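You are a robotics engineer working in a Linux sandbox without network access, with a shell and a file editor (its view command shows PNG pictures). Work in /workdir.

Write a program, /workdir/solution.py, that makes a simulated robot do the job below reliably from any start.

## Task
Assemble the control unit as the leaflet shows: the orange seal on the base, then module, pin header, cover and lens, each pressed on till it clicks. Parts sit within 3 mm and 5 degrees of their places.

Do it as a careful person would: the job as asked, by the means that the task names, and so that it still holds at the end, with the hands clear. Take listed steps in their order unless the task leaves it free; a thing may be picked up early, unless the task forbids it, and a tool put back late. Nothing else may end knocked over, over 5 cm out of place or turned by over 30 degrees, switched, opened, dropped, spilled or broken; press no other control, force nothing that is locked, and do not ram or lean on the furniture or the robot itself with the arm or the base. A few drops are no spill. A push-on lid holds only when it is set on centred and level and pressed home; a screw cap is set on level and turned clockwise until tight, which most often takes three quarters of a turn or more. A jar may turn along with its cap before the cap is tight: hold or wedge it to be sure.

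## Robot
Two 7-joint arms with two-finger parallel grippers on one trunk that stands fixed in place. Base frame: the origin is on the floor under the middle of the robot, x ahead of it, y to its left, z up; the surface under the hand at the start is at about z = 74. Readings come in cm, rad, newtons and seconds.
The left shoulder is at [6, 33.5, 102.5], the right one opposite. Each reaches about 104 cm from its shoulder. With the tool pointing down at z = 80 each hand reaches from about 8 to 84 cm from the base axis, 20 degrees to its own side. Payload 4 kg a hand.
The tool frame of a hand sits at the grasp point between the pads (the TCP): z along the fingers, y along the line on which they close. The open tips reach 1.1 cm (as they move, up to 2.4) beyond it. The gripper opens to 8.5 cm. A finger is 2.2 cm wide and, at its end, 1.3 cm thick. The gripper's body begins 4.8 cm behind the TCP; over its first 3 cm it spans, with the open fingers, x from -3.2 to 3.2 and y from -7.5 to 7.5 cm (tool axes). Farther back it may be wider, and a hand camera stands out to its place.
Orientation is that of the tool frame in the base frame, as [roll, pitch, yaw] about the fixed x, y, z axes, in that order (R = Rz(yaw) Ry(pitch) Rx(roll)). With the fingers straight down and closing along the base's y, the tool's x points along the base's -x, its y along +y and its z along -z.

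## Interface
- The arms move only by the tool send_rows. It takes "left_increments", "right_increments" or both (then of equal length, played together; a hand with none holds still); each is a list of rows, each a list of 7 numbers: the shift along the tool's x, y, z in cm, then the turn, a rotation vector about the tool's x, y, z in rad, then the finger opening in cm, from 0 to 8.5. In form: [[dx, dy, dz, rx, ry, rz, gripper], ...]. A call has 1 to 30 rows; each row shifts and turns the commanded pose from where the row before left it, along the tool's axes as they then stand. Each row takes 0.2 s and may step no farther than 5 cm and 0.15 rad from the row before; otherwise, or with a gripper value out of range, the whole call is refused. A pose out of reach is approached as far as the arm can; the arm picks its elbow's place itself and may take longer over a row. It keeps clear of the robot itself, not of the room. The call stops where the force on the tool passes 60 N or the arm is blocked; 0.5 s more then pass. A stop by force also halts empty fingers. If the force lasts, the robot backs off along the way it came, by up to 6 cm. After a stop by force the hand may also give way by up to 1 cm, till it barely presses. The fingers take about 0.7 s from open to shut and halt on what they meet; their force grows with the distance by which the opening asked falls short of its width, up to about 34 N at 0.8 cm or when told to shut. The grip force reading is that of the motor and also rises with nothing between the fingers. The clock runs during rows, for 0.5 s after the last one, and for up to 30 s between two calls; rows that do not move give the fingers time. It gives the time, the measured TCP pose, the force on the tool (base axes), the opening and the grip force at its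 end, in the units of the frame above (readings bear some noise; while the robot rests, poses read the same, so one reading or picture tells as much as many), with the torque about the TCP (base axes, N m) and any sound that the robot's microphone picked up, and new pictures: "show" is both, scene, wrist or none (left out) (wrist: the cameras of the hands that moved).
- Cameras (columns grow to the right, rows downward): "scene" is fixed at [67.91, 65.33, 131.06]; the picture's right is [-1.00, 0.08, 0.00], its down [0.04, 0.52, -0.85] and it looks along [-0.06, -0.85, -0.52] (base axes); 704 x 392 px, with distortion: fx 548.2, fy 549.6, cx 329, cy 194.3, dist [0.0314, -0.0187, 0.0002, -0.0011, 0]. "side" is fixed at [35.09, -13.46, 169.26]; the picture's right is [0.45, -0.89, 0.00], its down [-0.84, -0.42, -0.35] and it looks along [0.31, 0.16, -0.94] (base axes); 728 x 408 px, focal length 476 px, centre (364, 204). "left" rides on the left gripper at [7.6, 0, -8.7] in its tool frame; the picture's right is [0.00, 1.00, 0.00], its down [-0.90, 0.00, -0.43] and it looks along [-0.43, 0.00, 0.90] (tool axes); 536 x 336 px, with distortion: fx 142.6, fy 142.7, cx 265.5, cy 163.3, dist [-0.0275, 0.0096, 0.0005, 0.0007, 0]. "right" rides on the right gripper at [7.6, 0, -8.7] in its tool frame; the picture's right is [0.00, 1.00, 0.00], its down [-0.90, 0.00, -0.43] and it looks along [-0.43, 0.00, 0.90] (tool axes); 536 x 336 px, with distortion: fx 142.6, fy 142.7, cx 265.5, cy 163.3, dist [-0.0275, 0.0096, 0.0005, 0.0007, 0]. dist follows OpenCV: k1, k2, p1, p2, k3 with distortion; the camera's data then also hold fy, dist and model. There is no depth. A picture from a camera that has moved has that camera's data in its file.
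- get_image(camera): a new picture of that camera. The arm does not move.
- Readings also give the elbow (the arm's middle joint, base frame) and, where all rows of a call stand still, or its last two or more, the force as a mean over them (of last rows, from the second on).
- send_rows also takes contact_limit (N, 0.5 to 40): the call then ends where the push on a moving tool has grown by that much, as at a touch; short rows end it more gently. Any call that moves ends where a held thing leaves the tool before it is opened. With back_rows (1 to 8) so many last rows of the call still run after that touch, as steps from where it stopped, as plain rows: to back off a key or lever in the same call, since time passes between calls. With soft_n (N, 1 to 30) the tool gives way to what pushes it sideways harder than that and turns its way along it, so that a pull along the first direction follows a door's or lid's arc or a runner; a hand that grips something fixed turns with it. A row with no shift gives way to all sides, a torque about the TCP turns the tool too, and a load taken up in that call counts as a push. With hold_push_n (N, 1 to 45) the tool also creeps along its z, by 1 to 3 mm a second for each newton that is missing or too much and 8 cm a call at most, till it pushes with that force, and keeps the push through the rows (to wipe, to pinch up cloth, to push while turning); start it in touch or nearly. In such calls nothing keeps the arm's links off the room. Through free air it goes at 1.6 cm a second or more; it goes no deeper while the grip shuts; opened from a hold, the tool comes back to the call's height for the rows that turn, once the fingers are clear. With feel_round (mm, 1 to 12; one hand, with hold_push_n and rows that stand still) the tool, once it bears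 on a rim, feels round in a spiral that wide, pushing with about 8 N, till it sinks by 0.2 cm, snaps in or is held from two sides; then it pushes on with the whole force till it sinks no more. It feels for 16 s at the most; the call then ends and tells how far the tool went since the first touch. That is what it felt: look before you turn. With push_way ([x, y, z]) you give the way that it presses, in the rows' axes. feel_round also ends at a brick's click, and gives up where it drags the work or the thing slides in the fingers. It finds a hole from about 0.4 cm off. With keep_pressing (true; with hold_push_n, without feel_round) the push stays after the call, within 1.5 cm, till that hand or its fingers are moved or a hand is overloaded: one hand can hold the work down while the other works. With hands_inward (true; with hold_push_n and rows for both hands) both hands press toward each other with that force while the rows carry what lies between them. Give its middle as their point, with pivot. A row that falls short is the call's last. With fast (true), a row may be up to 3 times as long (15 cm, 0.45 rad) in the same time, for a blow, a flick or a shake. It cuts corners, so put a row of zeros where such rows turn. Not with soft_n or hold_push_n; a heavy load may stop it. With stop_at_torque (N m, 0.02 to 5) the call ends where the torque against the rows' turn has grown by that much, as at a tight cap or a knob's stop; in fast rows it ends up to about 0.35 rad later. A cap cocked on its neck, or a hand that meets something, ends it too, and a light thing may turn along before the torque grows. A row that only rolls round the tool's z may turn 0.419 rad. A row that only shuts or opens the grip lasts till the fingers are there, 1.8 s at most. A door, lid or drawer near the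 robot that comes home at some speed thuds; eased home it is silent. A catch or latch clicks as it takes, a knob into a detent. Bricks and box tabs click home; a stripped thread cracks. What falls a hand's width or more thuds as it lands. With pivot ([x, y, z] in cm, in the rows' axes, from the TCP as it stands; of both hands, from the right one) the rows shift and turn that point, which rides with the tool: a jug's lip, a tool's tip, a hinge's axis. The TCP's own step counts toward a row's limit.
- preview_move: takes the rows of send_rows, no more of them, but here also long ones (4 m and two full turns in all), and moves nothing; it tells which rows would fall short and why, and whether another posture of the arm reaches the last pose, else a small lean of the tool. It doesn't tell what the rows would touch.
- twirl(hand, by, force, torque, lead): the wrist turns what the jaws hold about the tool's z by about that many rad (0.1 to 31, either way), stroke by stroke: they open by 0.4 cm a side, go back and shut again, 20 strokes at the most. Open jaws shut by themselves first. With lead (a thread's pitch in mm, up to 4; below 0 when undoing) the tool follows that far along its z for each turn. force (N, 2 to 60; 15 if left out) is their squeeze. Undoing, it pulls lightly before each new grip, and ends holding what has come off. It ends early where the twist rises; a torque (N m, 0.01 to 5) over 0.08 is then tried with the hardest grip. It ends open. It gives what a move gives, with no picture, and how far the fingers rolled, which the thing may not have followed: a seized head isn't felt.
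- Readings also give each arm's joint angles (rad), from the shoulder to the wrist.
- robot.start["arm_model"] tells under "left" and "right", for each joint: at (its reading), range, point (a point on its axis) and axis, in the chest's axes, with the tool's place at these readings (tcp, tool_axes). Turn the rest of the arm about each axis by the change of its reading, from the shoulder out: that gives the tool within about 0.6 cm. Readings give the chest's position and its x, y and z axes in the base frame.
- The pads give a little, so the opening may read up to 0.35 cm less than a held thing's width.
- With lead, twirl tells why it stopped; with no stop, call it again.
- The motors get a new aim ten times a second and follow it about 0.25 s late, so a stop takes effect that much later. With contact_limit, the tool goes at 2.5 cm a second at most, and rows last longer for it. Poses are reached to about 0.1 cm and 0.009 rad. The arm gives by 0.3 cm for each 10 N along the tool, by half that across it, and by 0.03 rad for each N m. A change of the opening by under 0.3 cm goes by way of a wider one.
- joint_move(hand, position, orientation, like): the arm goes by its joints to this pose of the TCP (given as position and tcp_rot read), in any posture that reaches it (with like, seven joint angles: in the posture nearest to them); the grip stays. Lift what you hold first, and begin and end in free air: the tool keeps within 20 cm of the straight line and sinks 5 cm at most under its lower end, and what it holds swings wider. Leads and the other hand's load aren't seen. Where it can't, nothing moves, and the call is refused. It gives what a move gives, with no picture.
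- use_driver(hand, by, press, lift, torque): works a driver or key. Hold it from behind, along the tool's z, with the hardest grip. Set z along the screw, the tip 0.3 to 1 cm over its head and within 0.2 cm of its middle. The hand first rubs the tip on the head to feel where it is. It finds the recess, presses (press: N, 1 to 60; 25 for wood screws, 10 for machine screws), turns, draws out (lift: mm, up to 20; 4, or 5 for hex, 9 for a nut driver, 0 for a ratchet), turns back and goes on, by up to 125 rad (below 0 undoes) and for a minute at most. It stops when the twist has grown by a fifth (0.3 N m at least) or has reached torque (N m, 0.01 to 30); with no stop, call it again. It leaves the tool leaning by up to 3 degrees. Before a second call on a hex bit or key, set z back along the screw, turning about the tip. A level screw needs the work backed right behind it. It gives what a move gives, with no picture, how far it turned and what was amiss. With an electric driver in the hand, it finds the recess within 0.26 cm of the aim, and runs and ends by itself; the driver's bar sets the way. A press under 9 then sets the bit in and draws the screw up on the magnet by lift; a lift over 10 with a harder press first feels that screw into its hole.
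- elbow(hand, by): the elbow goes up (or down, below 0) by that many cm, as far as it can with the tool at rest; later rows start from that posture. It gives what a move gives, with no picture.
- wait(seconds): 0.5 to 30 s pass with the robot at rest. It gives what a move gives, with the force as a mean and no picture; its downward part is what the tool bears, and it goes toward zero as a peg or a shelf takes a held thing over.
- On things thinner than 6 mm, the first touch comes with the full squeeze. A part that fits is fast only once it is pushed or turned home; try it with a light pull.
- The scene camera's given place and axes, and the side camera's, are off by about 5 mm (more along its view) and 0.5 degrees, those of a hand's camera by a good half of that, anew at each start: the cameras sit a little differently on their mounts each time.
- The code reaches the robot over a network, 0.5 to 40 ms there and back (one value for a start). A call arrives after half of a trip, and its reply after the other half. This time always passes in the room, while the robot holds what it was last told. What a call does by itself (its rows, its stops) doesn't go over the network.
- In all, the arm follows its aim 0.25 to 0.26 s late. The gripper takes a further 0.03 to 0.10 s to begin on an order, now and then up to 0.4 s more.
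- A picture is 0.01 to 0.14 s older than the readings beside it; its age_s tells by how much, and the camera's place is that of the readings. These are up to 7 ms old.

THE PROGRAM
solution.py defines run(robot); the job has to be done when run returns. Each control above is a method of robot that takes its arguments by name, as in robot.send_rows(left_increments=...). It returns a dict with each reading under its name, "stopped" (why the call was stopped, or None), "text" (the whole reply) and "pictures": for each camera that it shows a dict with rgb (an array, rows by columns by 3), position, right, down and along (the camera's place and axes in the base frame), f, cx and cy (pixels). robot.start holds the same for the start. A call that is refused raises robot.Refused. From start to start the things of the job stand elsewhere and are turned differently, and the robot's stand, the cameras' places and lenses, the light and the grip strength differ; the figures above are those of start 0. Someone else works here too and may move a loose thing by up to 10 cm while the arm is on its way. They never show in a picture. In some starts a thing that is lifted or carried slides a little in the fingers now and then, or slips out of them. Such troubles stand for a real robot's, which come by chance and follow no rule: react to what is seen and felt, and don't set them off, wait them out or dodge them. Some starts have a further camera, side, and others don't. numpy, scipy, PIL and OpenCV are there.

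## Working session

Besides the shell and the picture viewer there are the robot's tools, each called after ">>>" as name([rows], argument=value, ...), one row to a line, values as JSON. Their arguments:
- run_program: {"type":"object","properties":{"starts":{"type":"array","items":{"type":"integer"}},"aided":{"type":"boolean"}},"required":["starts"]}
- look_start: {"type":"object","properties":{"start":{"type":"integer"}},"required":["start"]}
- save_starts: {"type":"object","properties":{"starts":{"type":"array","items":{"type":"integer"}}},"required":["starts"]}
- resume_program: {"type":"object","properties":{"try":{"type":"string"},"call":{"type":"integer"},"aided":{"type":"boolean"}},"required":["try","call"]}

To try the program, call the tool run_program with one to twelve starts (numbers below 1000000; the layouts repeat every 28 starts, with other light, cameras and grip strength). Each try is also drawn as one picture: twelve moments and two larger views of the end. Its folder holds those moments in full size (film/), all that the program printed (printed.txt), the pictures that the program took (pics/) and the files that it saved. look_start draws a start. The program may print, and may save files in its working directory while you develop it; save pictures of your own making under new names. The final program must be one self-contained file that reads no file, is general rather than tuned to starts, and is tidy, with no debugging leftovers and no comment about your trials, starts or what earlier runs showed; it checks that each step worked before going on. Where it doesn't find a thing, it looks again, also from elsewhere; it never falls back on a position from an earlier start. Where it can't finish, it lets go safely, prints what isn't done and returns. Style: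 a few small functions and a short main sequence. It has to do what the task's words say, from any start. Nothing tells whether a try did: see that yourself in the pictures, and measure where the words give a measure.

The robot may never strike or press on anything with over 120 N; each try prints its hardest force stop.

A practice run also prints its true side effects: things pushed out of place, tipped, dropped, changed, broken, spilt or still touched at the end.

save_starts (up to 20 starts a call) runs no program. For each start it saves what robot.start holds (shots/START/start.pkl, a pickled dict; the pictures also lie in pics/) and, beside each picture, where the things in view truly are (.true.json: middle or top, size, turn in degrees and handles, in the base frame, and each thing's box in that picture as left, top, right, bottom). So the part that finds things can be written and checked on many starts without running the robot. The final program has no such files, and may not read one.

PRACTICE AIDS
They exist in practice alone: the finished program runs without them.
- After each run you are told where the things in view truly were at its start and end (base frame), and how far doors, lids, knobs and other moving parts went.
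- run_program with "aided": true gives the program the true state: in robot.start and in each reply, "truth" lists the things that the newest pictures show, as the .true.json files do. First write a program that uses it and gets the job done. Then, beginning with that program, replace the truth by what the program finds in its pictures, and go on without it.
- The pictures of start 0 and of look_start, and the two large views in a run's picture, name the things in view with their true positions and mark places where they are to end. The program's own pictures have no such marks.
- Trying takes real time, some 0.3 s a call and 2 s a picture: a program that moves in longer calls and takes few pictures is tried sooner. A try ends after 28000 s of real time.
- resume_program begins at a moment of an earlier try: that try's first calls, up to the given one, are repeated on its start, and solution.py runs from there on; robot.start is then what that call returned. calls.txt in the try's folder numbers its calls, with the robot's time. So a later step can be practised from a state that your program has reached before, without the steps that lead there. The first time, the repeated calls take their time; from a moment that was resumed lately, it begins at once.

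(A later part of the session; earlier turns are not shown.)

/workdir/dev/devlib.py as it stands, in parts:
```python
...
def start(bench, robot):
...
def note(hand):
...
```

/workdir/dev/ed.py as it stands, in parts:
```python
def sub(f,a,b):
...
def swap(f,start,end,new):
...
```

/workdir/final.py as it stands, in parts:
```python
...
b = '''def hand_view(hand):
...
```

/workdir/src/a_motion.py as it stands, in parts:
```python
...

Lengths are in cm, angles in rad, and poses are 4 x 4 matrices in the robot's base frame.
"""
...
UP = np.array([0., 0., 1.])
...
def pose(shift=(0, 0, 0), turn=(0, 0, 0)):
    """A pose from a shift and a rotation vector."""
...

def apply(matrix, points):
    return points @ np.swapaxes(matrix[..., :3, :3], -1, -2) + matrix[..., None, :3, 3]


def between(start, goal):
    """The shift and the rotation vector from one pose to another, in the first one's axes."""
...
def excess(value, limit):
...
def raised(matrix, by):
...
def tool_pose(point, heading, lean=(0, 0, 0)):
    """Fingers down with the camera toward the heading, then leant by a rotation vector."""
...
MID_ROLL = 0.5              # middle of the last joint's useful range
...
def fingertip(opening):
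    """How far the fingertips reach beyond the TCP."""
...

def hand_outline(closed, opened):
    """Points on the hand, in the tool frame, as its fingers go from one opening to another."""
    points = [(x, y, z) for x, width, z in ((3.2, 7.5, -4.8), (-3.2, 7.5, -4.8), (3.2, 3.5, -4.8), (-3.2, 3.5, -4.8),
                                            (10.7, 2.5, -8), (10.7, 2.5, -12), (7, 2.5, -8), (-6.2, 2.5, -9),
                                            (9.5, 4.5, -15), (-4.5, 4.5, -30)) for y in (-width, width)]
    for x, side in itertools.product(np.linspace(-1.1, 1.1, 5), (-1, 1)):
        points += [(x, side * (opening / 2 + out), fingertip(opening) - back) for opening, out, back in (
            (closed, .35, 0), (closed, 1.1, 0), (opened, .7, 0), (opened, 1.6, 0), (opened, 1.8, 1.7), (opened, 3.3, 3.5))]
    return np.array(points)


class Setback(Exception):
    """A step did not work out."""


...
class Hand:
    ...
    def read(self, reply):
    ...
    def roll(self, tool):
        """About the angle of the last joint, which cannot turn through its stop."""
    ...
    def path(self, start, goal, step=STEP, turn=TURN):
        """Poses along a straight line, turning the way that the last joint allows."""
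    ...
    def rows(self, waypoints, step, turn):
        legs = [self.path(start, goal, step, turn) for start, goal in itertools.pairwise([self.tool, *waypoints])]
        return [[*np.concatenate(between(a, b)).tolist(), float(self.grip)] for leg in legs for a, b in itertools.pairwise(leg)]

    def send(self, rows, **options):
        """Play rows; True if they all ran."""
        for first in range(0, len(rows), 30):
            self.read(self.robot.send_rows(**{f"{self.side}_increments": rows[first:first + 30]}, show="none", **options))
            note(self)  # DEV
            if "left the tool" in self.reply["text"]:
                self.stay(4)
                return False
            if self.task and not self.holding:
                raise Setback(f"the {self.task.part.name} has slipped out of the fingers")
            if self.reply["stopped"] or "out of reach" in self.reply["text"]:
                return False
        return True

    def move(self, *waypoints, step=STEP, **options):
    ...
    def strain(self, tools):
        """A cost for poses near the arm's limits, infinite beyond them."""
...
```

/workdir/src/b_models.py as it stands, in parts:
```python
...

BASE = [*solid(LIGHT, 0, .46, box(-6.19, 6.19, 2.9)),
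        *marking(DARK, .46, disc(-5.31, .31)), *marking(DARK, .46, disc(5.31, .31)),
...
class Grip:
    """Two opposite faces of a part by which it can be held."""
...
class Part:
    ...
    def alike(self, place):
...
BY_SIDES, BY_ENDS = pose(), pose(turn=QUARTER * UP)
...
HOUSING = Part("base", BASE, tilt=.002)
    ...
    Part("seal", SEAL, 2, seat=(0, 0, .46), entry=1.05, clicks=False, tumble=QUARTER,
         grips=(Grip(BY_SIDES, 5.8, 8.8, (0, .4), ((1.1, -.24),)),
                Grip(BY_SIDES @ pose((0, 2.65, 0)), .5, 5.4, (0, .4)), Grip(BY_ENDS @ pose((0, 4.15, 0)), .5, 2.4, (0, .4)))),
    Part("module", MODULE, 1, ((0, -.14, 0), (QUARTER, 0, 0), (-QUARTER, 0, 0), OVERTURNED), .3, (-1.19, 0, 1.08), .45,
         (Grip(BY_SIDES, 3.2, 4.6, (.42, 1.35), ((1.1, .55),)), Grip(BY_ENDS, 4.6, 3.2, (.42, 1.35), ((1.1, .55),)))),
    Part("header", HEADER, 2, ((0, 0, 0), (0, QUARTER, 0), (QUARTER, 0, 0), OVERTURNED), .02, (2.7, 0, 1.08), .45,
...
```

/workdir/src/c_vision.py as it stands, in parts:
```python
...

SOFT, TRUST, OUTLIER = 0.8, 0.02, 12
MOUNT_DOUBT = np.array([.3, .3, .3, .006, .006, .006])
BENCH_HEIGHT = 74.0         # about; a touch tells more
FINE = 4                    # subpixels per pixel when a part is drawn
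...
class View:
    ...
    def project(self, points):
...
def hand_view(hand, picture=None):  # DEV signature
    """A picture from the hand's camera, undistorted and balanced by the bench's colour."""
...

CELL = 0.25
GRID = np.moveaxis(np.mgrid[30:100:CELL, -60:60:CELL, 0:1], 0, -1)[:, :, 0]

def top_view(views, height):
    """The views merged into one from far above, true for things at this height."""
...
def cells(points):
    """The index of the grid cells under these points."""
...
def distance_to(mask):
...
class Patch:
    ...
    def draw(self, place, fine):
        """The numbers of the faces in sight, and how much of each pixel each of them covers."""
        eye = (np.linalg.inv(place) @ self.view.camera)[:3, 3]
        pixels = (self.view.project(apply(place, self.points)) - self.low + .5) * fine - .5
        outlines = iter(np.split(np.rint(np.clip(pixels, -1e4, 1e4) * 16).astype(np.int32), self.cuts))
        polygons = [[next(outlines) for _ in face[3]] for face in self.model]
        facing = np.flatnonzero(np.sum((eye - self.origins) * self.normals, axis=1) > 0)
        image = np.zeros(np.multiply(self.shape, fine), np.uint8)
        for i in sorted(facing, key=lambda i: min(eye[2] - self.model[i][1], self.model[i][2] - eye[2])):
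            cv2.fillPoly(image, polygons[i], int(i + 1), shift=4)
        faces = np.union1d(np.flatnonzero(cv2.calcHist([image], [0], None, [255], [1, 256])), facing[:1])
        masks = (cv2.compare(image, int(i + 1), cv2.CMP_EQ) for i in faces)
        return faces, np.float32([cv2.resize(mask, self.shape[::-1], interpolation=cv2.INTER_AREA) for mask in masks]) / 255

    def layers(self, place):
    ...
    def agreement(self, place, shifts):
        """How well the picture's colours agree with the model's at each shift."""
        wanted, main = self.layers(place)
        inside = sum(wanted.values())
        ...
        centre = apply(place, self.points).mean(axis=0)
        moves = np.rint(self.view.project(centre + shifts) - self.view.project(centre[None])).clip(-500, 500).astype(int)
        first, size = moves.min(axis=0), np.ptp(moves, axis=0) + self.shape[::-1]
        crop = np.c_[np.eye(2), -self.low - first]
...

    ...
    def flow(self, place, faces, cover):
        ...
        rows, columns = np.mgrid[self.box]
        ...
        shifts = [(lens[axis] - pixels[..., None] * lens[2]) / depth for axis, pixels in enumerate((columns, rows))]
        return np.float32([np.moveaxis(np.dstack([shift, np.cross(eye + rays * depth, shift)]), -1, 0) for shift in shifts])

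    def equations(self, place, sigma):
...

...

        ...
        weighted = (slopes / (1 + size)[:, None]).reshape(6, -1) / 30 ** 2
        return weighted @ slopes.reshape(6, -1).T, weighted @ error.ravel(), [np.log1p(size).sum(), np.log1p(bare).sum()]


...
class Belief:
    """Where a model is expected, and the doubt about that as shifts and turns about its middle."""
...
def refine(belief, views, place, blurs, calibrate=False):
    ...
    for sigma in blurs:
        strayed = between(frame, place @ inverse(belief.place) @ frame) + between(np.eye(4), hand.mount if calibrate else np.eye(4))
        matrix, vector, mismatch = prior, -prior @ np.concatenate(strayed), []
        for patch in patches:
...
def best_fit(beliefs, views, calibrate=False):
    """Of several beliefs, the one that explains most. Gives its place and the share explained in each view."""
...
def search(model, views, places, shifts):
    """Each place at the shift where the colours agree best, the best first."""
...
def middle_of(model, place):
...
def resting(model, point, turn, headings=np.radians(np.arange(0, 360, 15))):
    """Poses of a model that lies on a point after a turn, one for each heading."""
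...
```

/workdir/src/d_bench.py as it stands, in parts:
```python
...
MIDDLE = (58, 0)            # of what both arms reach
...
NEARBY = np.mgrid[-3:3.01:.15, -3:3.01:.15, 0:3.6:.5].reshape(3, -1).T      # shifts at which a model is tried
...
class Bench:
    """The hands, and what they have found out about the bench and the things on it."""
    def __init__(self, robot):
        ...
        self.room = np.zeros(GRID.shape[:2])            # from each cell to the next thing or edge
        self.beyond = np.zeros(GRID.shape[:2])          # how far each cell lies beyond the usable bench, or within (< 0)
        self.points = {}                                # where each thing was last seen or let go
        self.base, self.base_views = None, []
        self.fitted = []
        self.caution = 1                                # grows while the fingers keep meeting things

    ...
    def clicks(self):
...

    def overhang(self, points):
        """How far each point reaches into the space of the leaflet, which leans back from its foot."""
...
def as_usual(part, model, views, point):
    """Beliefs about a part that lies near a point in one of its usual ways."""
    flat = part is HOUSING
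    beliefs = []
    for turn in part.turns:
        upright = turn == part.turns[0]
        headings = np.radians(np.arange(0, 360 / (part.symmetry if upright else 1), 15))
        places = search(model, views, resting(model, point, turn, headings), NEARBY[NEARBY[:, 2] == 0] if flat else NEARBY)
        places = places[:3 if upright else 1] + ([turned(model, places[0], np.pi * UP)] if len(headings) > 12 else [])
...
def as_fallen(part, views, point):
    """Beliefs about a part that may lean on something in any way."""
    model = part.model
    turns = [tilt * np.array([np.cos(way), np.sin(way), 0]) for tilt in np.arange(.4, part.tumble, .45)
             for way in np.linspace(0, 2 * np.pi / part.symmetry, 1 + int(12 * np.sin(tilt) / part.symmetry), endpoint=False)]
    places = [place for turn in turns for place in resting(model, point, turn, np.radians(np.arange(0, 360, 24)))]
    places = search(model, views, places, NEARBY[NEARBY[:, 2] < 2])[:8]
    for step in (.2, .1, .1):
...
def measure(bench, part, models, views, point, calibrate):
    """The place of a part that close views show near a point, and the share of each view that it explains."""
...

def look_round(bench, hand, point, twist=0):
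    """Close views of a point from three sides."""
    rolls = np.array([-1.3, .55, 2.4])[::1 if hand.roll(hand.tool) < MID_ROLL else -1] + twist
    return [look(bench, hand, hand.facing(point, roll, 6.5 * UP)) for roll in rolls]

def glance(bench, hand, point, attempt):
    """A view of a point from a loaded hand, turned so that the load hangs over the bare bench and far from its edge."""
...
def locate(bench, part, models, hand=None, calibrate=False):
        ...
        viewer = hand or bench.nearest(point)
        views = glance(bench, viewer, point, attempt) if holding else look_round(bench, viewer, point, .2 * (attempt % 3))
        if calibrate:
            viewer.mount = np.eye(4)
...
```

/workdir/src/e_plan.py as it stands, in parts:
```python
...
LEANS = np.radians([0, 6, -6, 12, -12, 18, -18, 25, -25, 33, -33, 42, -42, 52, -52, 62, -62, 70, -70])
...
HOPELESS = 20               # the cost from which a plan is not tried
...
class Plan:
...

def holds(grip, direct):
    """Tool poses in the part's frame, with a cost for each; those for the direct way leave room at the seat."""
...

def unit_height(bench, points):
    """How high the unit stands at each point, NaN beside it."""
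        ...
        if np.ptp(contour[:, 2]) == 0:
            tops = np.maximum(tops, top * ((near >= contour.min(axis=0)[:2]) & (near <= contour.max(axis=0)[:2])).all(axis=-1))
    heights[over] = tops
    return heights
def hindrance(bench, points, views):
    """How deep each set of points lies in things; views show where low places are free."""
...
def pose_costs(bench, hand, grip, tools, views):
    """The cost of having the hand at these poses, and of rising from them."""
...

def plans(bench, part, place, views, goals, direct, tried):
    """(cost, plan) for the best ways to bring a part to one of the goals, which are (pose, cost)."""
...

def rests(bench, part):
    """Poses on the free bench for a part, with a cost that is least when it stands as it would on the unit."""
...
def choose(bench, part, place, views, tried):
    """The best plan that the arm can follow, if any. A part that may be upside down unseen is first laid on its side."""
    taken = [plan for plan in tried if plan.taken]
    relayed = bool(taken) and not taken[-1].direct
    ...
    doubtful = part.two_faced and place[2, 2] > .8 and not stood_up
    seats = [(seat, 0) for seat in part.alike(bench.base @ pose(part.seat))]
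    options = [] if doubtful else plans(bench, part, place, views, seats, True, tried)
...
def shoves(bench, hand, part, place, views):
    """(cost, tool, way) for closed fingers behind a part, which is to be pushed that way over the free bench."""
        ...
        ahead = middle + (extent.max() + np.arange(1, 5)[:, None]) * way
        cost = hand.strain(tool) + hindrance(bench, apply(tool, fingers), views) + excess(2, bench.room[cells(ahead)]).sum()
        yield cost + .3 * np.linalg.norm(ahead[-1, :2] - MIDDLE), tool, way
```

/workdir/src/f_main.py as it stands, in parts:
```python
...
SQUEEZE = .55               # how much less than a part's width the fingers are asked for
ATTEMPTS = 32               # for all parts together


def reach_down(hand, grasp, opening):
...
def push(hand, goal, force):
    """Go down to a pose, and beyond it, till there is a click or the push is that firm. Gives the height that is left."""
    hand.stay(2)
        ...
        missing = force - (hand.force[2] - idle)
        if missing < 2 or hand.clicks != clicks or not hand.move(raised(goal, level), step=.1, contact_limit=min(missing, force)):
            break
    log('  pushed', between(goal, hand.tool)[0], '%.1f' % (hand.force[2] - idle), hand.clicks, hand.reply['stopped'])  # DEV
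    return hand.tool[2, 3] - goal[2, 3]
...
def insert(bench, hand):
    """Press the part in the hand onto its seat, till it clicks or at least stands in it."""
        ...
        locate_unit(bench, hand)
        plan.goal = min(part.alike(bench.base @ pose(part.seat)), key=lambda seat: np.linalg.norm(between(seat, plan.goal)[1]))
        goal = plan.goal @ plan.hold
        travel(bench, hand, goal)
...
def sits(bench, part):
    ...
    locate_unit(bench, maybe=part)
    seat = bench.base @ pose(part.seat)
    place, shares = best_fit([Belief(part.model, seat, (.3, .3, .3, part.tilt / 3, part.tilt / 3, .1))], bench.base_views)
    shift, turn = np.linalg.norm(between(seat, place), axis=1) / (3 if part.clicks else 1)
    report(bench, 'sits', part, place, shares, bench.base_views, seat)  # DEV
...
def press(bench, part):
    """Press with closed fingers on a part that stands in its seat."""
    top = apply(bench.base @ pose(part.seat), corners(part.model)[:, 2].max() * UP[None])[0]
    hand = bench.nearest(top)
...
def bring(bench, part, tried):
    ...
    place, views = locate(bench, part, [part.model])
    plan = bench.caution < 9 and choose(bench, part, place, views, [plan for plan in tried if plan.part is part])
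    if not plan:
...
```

```bash
cd /workdir && cp src/*.py old/w7/ && python3 - <<'E'
import sys; sys.path.insert(0,'dev')
from ed import *
A,B,C,D,Ef,F='a_motion.py b_models.py c_vision.py d_bench.py e_plan.py f_main.py'.split()
sub(A,'''Lengths are in cm,''','''Each part is found by fitting a model of it to pictures from the hands' cameras, taken with the grasp that best suits
both where it lies and its seat, and pressed on till it clicks. A part that slips or will not go home is looked for
and taken anew.

Lengths are in cm,''')
swap(A,'def hand_outline','class Setback','''def hand_outline(closed, opened):
    """Points on the hand, in the tool frame, as its fingers go from one opening to another."""
    body = ((3.2, 7.5, -4.8), (-3.2, 7.5, -4.8), (3.2, 3.5, -4.8), (-3.2, 3.5, -4.8), (10.7, 2.5, -8),
            (10.7, 2.5, -12), (7, 2.5, -8), (-6.2, 2.5, -9), (9.5, 4.5, -15), (-4.5, 4.5, -30))
    finger = ((closed, .35, 0), (closed, 1.1, 0),
              (opened, .7, 0), (opened, 1.6, 0), (opened, 1.8, 1.7), (opened, 3.3, 3.5))
    points = [(x, side * y, z) for x, y, z in body for side in (-1, 1)]
    for x, side in itertools.product(np.linspace(-1.1, 1.1, 5), (-1, 1)):
        points += [(x, side * (opening / 2 + out), fingertip(opening) - back) for opening, out, back in finger]
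    return np.array(points)


''')
sub(A,'''        return [[*np.concatenate(between(a, b)).tolist(), float(self.grip)] for leg in legs for a, b in itertools.pairwise(leg)]
''','''        steps = [np.concatenate(between(a, b)) for leg in legs for a, b in itertools.pairwise(leg)]
        return [[*change.tolist(), float(self.grip)] for change in steps]
''')
sub(A,'''            self.read(self.robot.send_rows(**{f"{self.side}_increments": rows[first:first + 30]}, show="none", **options))
''','''            increments = {f"{self.side}_increments": rows[first:first + 30]}
            self.read(self.robot.send_rows(**increments, show="none", **options))
''')
sub(A,'''def apply(matrix, points):
''','''def apply(matrix, points):
    """Points carried by a pose, or by each of several.""" 
'''.replace('""" \n','"""\n'))
sub(B,'''         grips=(Grip(BY_SIDES, 5.8, 8.8, (0, .4), ((1.1, -.24),)),
                Grip(BY_SIDES @ pose((0, 2.65, 0)), .5, 5.4, (0, .4)), Grip(BY_ENDS @ pose((0, 4.15, 0)), .5, 2.4, (0, .4)))),
''','''         grips=(Grip(BY_SIDES, 5.8, 8.8, (0, .4), ((1.1, -.24),)),
                Grip(BY_SIDES @ pose((0, 2.65, 0)), .5, 5.4, (0, .4)),
                Grip(BY_ENDS @ pose((0, 4.15, 0)), .5, 2.4, (0, .4)))),
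''')
sub(B,'''BASE = [*solid''','''# The parts' shapes, each standing upright on its origin with its long side along x.
BASE = [*solid''')
sub(C,'SOFT, TRUST, OUTLIER = 0.8, 0.02, 12\nMOUNT_DOUBT = np.array([.3, .3, .3, .006, .006, .006])\n','''SOFT = 0.8                  # the pictures' blur, in pixels
TRUST = 0.02                # how much a face's listed colour counts against the one seen
OUTLIER = 12                # the difference in colour from which a pixel counts less
MOUNT_DOUBT = np.array([.3, .3, .3, .006, .006, .006])      # how far a hand's camera may be shifted and turned
''')
sub(C,'CELL = 0.25\n','CELL = 0.25                 # of the map of the bench\n')
sub(C,'''        return faces, np.float32([cv2.resize(mask, self.shape[::-1], interpolation=cv2.INTER_AREA) for mask in masks]) / 255
''','''        cover = [cv2.resize(mask, self.shape[::-1], interpolation=cv2.INTER_AREA) for mask in masks]
        return faces, np.float32(cover) / 255
''')
sub(C,'''        moves = np.rint(self.view.project(centre + shifts) - self.view.project(centre[None])).clip(-500, 500).astype(int)
''','''        moves = self.view.project(centre + shifts) - self.view.project(centre[None])
        moves = np.rint(moves).clip(-500, 500).astype(int)
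''')
sub(C,'''        return np.float32([np.moveaxis(np.dstack([shift, np.cross(eye + rays * depth, shift)]), -1, 0) for shift in shifts])
''','''        points = eye + rays * depth
        return np.float32([np.moveaxis(np.dstack([shift, np.cross(points, shift)]), -1, 0) for shift in shifts])
''')
sub(C,'''        return weighted @ slopes.reshape(6, -1).T, weighted @ error.ravel(), [np.log1p(size).sum(), np.log1p(bare).sum()]
''','''        mismatch = [np.log1p(size).sum(), np.log1p(bare).sum()]
        return weighted @ slopes.reshape(6, -1).T, weighted @ error.ravel(), mismatch
''')
sub(C,'''        strayed = between(frame, place @ inverse(belief.place) @ frame) + between(np.eye(4), hand.mount if calibrate else np.eye(4))
''','''        mount = hand.mount if calibrate else np.eye(4)
        strayed = between(frame, place @ inverse(belief.place) @ frame) + between(np.eye(4), mount)
''')
sub(D,'''        self.beyond = np.zeros(GRID.shape[:2])          # how far each cell lies beyond the usable bench, or within (< 0)
''','''        self.beyond = np.zeros(GRID.shape[:2])          # how far each cell lies outside the bench, or inside (< 0)
''')
sub(D,'''    flat = part is HOUSING
    beliefs = []
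''','''    flat = part is HOUSING
    shifts, beliefs = NEARBY[NEARBY[:, 2] == 0] if flat else NEARBY, []
''')
sub(D,'''resting(model, point, turn, headings), NEARBY[NEARBY[:, 2] == 0] if flat else NEARBY)''','''resting(model, point, turn, headings), shifts)''')
swap(D,'''    model = part.model
    turns = [tilt''','''    places = search(model, views, places, NEARBY[NEARBY[:, 2] < 2])''','''    model, places = part.model, []
    for tilt in np.arange(.4, part.tumble, .45):
        count = 1 + int(12 * np.sin(tilt) / part.symmetry)
        for way in np.linspace(0, 2 * np.pi / part.symmetry, count, endpoint=False):
            turn = tilt * np.array([np.cos(way), np.sin(way), 0])
            places += resting(model, point, turn, np.radians(np.arange(0, 360, 24)))
''')
sub(D,'''def look_round(bench, hand, point, twist=0):
    """Close views of a point from three sides."""
    rolls = np.array([-1.3, .55, 2.4])[::1 if hand.roll(hand.tool) < MID_ROLL else -1] + twist
''','''def look_round(bench, hand, point, attempt=0):
    """Close views of a point from three sides, which change a little with each attempt."""
    rolls = np.array([-1.3, .55, 2.4])[::1 if hand.roll(hand.tool) < MID_ROLL else -1] + .2 * (attempt % 3)
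''')
sub(D,'''        views = glance(bench, viewer, point, attempt) if holding else look_round(bench, viewer, point, .2 * (attempt % 3))
''','''        views = (glance if holding else look_round)(bench, viewer, point, attempt)
''')
swap(Ef,'def holds(grip, direct):','def unit_height','''def lowest_tip(grip, lean, along):
    """How low the middle of a leant fingertip's edge may go, at a point along the grip's faces."""
    def rise(half):
        corner = 1.1 * abs(np.sin(lean))
        return min(corner, (half + along * np.sign(lean)) * abs(np.tan(lean))) if half < 1 else corner

    return max(height + rise(half) for half, height in grip.floors or ((1.1, grip.heights[0] + .06),))


def holds(grip, direct):
    """Tool poses in the part's frame, with a cost for each; those for the direct way leave room at the seat."""
    face = np.meshgrid(np.linspace(-.5, .5, 45) * grip.length, 0, np.linspace(*grip.heights, 12))
    face = np.stack(face, -1).reshape(-1, 3)
    reach = max(grip.length / 2 - 1.2, .6)
    lifts = (0, .3, .7) if direct else (-.5, -.25, 0, .3, .7)
    found = []
    for lean, along, lift in itertools.product(LEANS, np.linspace(-reach, reach, 7), lifts):
        pad = tool_pose((along, 0, lowest_tip(grip, lean, along) + lift), 0, (0, lean, 0))
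        x, _, z = apply(np.linalg.inv(pad), face).T
        touching = face[(np.abs(x) < 1.05) & (z < 0) & (z > -3.7)]
        if len(touching):
            tool = grip.frame @ pad @ pose((0, 0, -fingertip(grip.width)))
            offset = abs(touching[:, 0].mean()) + .2 * abs(along) + np.hypot(*grip.frame[:2, 3])
            found += [(tool @ pose(turn=flip * UP), len(touching), offset, abs(lean)) for flip in (0, np.pi)]
    tools, area, offset, lean = map(np.array, zip(*found))
    cost = 4 * (1 - area / area.max()) ** 2 + .25 * offset + lean * (.7 + .5 * lean)
    return tools[cost < 4], cost[cost < 4]


''')
sub(Ef,'''            tops = np.maximum(tops, top * ((near >= contour.min(axis=0)[:2]) & (near <= contour.max(axis=0)[:2])).all(axis=-1))
''','''            within = (near >= contour.min(axis=0)[:2]) & (near <= contour.max(axis=0)[:2])
            tops = np.maximum(tops, top * within.all(axis=-1))
''')
swap(Ef,'def plans(bench','def rests(','''def best_picks(bench, hand, part, grip, tools, place, views, sways, tried):
    """For each hold, the easiest tool pose that leads to it, and its cost. Poses like those tried before cost more."""
    turns = np.array([pose(turn=(sway, 0, 0)) for sway in sways])
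    picks = (part.alike(np.eye(4))[:, None, None] @ tools @ turns[:, None]).reshape(-1, *tools.shape)
    cost = pose_costs(bench, hand, grip, place @ picks, views)
    cost += np.tile(np.abs(np.sin(sways)) * (26 if np.ptp(grip.heights) < .8 else 6), part.symmetry)[:, None]
    for plan in tried:
        likeness = excess(1, np.abs(place @ picks - plan.place @ plan.pick).max(axis=(-1, -2)) / 3)
        cost += likeness * (.3 if plan.taken else 1)
    return picks[cost.argmin(axis=0), np.arange(len(tools))], cost.min(axis=0)


def plans(bench, part, place, views, goals, direct, tried):
    """(cost, plan) for the best ways to bring a part to one of the goals, which are (pose, cost)."""
    sways, goal_views = ((0,), bench.base_views) if direct else ((0, .09, -.09, .18, -.18), bench.overview)
    found = []
    for hand, grip in itertools.product(bench.hands, [grip for grip in part.grips if grip.floors or not direct]):
        tools, holding = holds(grip, direct)
        if place[2, 2] < .2 and not direct:
            tools, holding = np.r_[tools, grip.overturn @ tools], np.r_[holding, holding]
        picks, taking = best_picks(bench, hand, part, grip, tools, place, views, sways, tried)
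        good = np.flatnonzero(holding + taking < bench.caution * HOPELESS / 2)
        giving = np.array([pose_costs(bench, hand, grip, goal @ tools[good], goal_views) + cost for goal, cost in goals])
        ranking = sorted(zip((holding + taking)[good] + giving.min(axis=0), good, giving.argmin(axis=0)))
        found += [(total, Plan(part, hand, grip, place, picks[i], tools[i], goals[goal][0], direct))
                  for total, i, goal in ranking[:8] if total < bench.caution * HOPELESS]
    return found


''')
sub(Ef,'''        giving = np.array([pose_costs(bench, hand, grip, goal @ tools[good], goal_views) + cost for goal, cost in goals])
''','''        giving = np.array([pose_costs(bench, hand, grip, goal @ tools[good], sights) + cost for goal, cost in goals])
''')
sub(Ef,'sways, goal_views =','sways, sights =')
sub(Ef,'''    """The best plan that the arm can follow, if any. A part that may be upside down unseen is first laid on its side."""
''','''    """The best plan that an arm can follow, if any. What may be upside down unseen is first laid on its side."""
''')
sub(Ef,'''        cost = hand.strain(tool) + hindrance(bench, apply(tool, fingers), views) + excess(2, bench.room[cells(ahead)]).sum()
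        yield cost + .3 * np.linalg.norm(ahead[-1, :2] - MIDDLE), tool, way
''','''        cost = excess(2, bench.room[cells(ahead)]).sum() + .3 * np.linalg.norm(ahead[-1, :2] - MIDDLE)
        yield cost + hand.strain(tool) + hindrance(bench, apply(tool, fingers), views), tool, way
''')
sub(F,'''    """Go down to a pose, and beyond it, till there is a click or the push is that firm. Gives the height that is left."""''','''    """Go down to a pose, and beyond, till there is a click or the push is that firm. Gives the height that is left."""''')
sub(F,'''        if missing < 2 or hand.clicks != clicks or not hand.move(raised(goal, level), step=.1, contact_limit=min(missing, force)):
            break
''','''        if missing < 2 or hand.clicks != clicks:
            break
        if not hand.move(raised(goal, level), step=.1, contact_limit=min(missing, force)):
            break
''')
sub(F,'''        plan.goal = min(part.alike(bench.base @ pose(part.seat)), key=lambda seat: np.linalg.norm(between(seat, plan.goal)[1]))
''','''        plan.goal = min(part.alike(bench.seat(part)), key=lambda seat: np.linalg.norm(between(seat, plan.goal)[1]))
''')
sub(F,'''    seat = bench.base @ pose(part.seat)
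    place, shares = best_fit([Belief(part.model, seat, (.3, .3, .3, part.tilt / 3, part.tilt / 3, .1))], bench.base_views)
''','''    seat, tilt = bench.seat(part), part.tilt / 3
    place, shares = best_fit([Belief(part.model, seat, (.3, .3, .3, tilt, tilt, .1))], bench.base_views)
''')
sub(F,'top = apply(bench.base @ pose(part.seat), corners','top = apply(bench.seat(part), corners')
sub(Ef,'part.alike(bench.base @ pose(part.seat))]','part.alike(bench.seat(part))]')
sub(D,'''    def overhang(self, points):''','''    def seat(self, part):
        return self.base @ pose(part.seat)

    def overhang(self, points):''')
sub(F,'ATTEMPTS = 32               # for all parts together\n','ATTEMPTS = 32               # for all parts together\nSTUCK = 9                   # the caution from which a part is shoved elsewhere rather than tried again\n')
sub(F,'bench.caution < 9 and','bench.caution < STUCK and')
sub(D,'# grows while the fingers keep meeting things','# grows while the fingers keep meeting things or missing the part')
E
for f in src/*.py; do awk -v f=${f#src/} 'length>120 && !/# DEV/ {print substr(f,1,1) NR ": " $0}' $f; done
cat > /tmp/eq.py <<'E'
import numpy as np, pickle, sys, cv2, types
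def load(d):
    g={'__name__':'m'+str(len(d))}; m=types.ModuleType(g['__name__']); sys.modules[m.__name__]=m
    exec(''.join(open(f'{d}/{n}.py').read() for n in 'a_motion b_models c_vision d_bench e_plan f_main'.split())+'\ndef note(*a):pass\nlog=note', m.__dict__); return m
P,R=pickle.load(open('runs/032_start2101/rec.pkl','rb'))
st=pickle.load(open('shots/2001/start.pkl','rb')); st.setdefault('text','')
out=[]
for d in ('old/w7','src'):
    m=load(d); b=m.Bench(types.SimpleNamespace(start=st)); res=[m.hand_outline(1,2)[np.lexsort(m.hand_outline(1,2).T)]]
    def V(i):
        p=P[i]; h=b.hands[p['side']=='right']; h.tool=p['tool']; h.grip=p['grip']; pic=dict(p['pic']); pic['rgb']=cv2.imdecode(pic['rgb'],1); return m.hand_view(h,pic)
    b.overview=[V(i) for i in range(6)]; r0=[r for r in R if r['part']=='base'][0]; b.base=r0['place']; b.base_views=[V(r0['last']-k) for k in range(3)]
    bare=m.top_view(b.overview,74).evidence[0]>0; b.room=m.distance_to(~bare)
    for part in m.PARTS:
        r=[r for r in R if r['part']==part.name and r['tag']=='locate' and np.median(r['shares'])>.5][1]; vs=[V(r['last']-k) for k in range(3)]
        res.append(m.measure(b,part,[part.model],vs,m.middle_of(part.model,r['place']),False)[0])
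        if part.name=='module': res+=[x.place for x in m.as_fallen(part,vs,np.r_[r['place'][:2,3],74])]
        tried=[]
        for direct,goals in ((True,[(s,0) for s in part.alike(b.base@m.pose(part.seat))]),(False,m.rests(b,part)[::5])):
            for c,p in m.plans(b,part,r['place'],vs,goals,direct,tried[:1]): res+=[c,p.pick,p.hold,p.goal]; tried.append(p)
        res.append(min(x[0] for x in m.shoves(b,b.hands[0],part,r['place'],vs)))
    out.append(res)
print(len(out[0]),len(out[1]),all(np.allclose(a,b) for a,b in zip(*out)))
E
python3 /tmp/eq.py
```

```text
d26:         self.caution = 1                                # grows while the fingers keep meeting things or missing the part
695 695 True
```

```bash
cd /workdir; ls; ls src; sed -n 15,40p src/d_bench.py; cat final.py; cat build.sh
```

```text
__pycache__
build.sh
dev
final.py
lg.sh
mont.py
old
pics
runs
shots
solution.py
src
start0
tab.py
a_motion.py
b_models.py
c_vision.py
d_bench.py
e_plan.py
f_main.py
    """The hands, and what they have found out about the bench and the things on it."""

    def __init__(self, robot):
        self.hands = [Hand(robot, side) for side in ("left", "right")]
        self.height = BENCH_HEIGHT
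        self.overview = []                              # the views of the last survey
        self.room = np.zeros(GRID.shape[:2])            # from each cell to the next thing or edge
        self.beyond = np.zeros(GRID.shape[:2])          # how far each cell lies outside the bench, or inside (< 0)
        self.points = {}                                # where each thing was last seen or let go
        self.base, self.base_views = None, []
        self.fitted = []
        self.caution = 1                                # grows while the fingers keep meeting things or missing the part

    @property
    def clicks(self):
        return sum(hand.clicks for hand in self.hands)

    def nearest(self, point):
        return self.hands[int(point[1] < 0)]

    def seat(self, part):
        return self.base @ pose(part.seat)

    def overhang(self, points):
        """How far each point reaches into the space of the leaflet, which leans back from its foot."""
        depth = self.beyond[cells(points)] * (points[..., 0] > 65)
import re, sys, py_compile
names = 'a_motion b_models c_vision d_bench e_plan f_main'.split()
text = ''.join(open(f'src/{n}.py').read() for n in names)
a = '''def hand_view(hand, picture=None):  # DEV signature
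    """A picture from the hand's camera, undistorted and balanced by the bench's colour."""
    if picture is None:  # DEV
        hand.stay()
        picture = seen(hand, hand.robot.get_image(camera=hand.side))["pictures"][hand.side]
'''
b = '''def hand_view(hand):
    """A picture from the hand's camera, undistorted and balanced by the bench's colour."""
    hand.stay()
    picture = hand.robot.get_image(camera=hand.side)["pictures"][hand.side]
'''
assert a in text
text = text.replace(a, b)
text = ''.join(l for l in text.splitlines(True) if '# DEV' not in l)
assert 'DEV' not in text
out = sys.argv[1] if len(sys.argv) > 1 else 'solution.py'
open(out, 'w').write(text)
py_compile.compile(out, doraise=True)
print(len(text.splitlines()), 'lines')
#!/bin/bash
# dev build
cd /workdir; cat src/a_motion.py src/b_models.py src/c_vision.py src/d_bench.py src/e_plan.py src/f_main.py dev/devlib.py $@ > solution.py; python3 -m py_compile solution.py && wc -l solution.py
```

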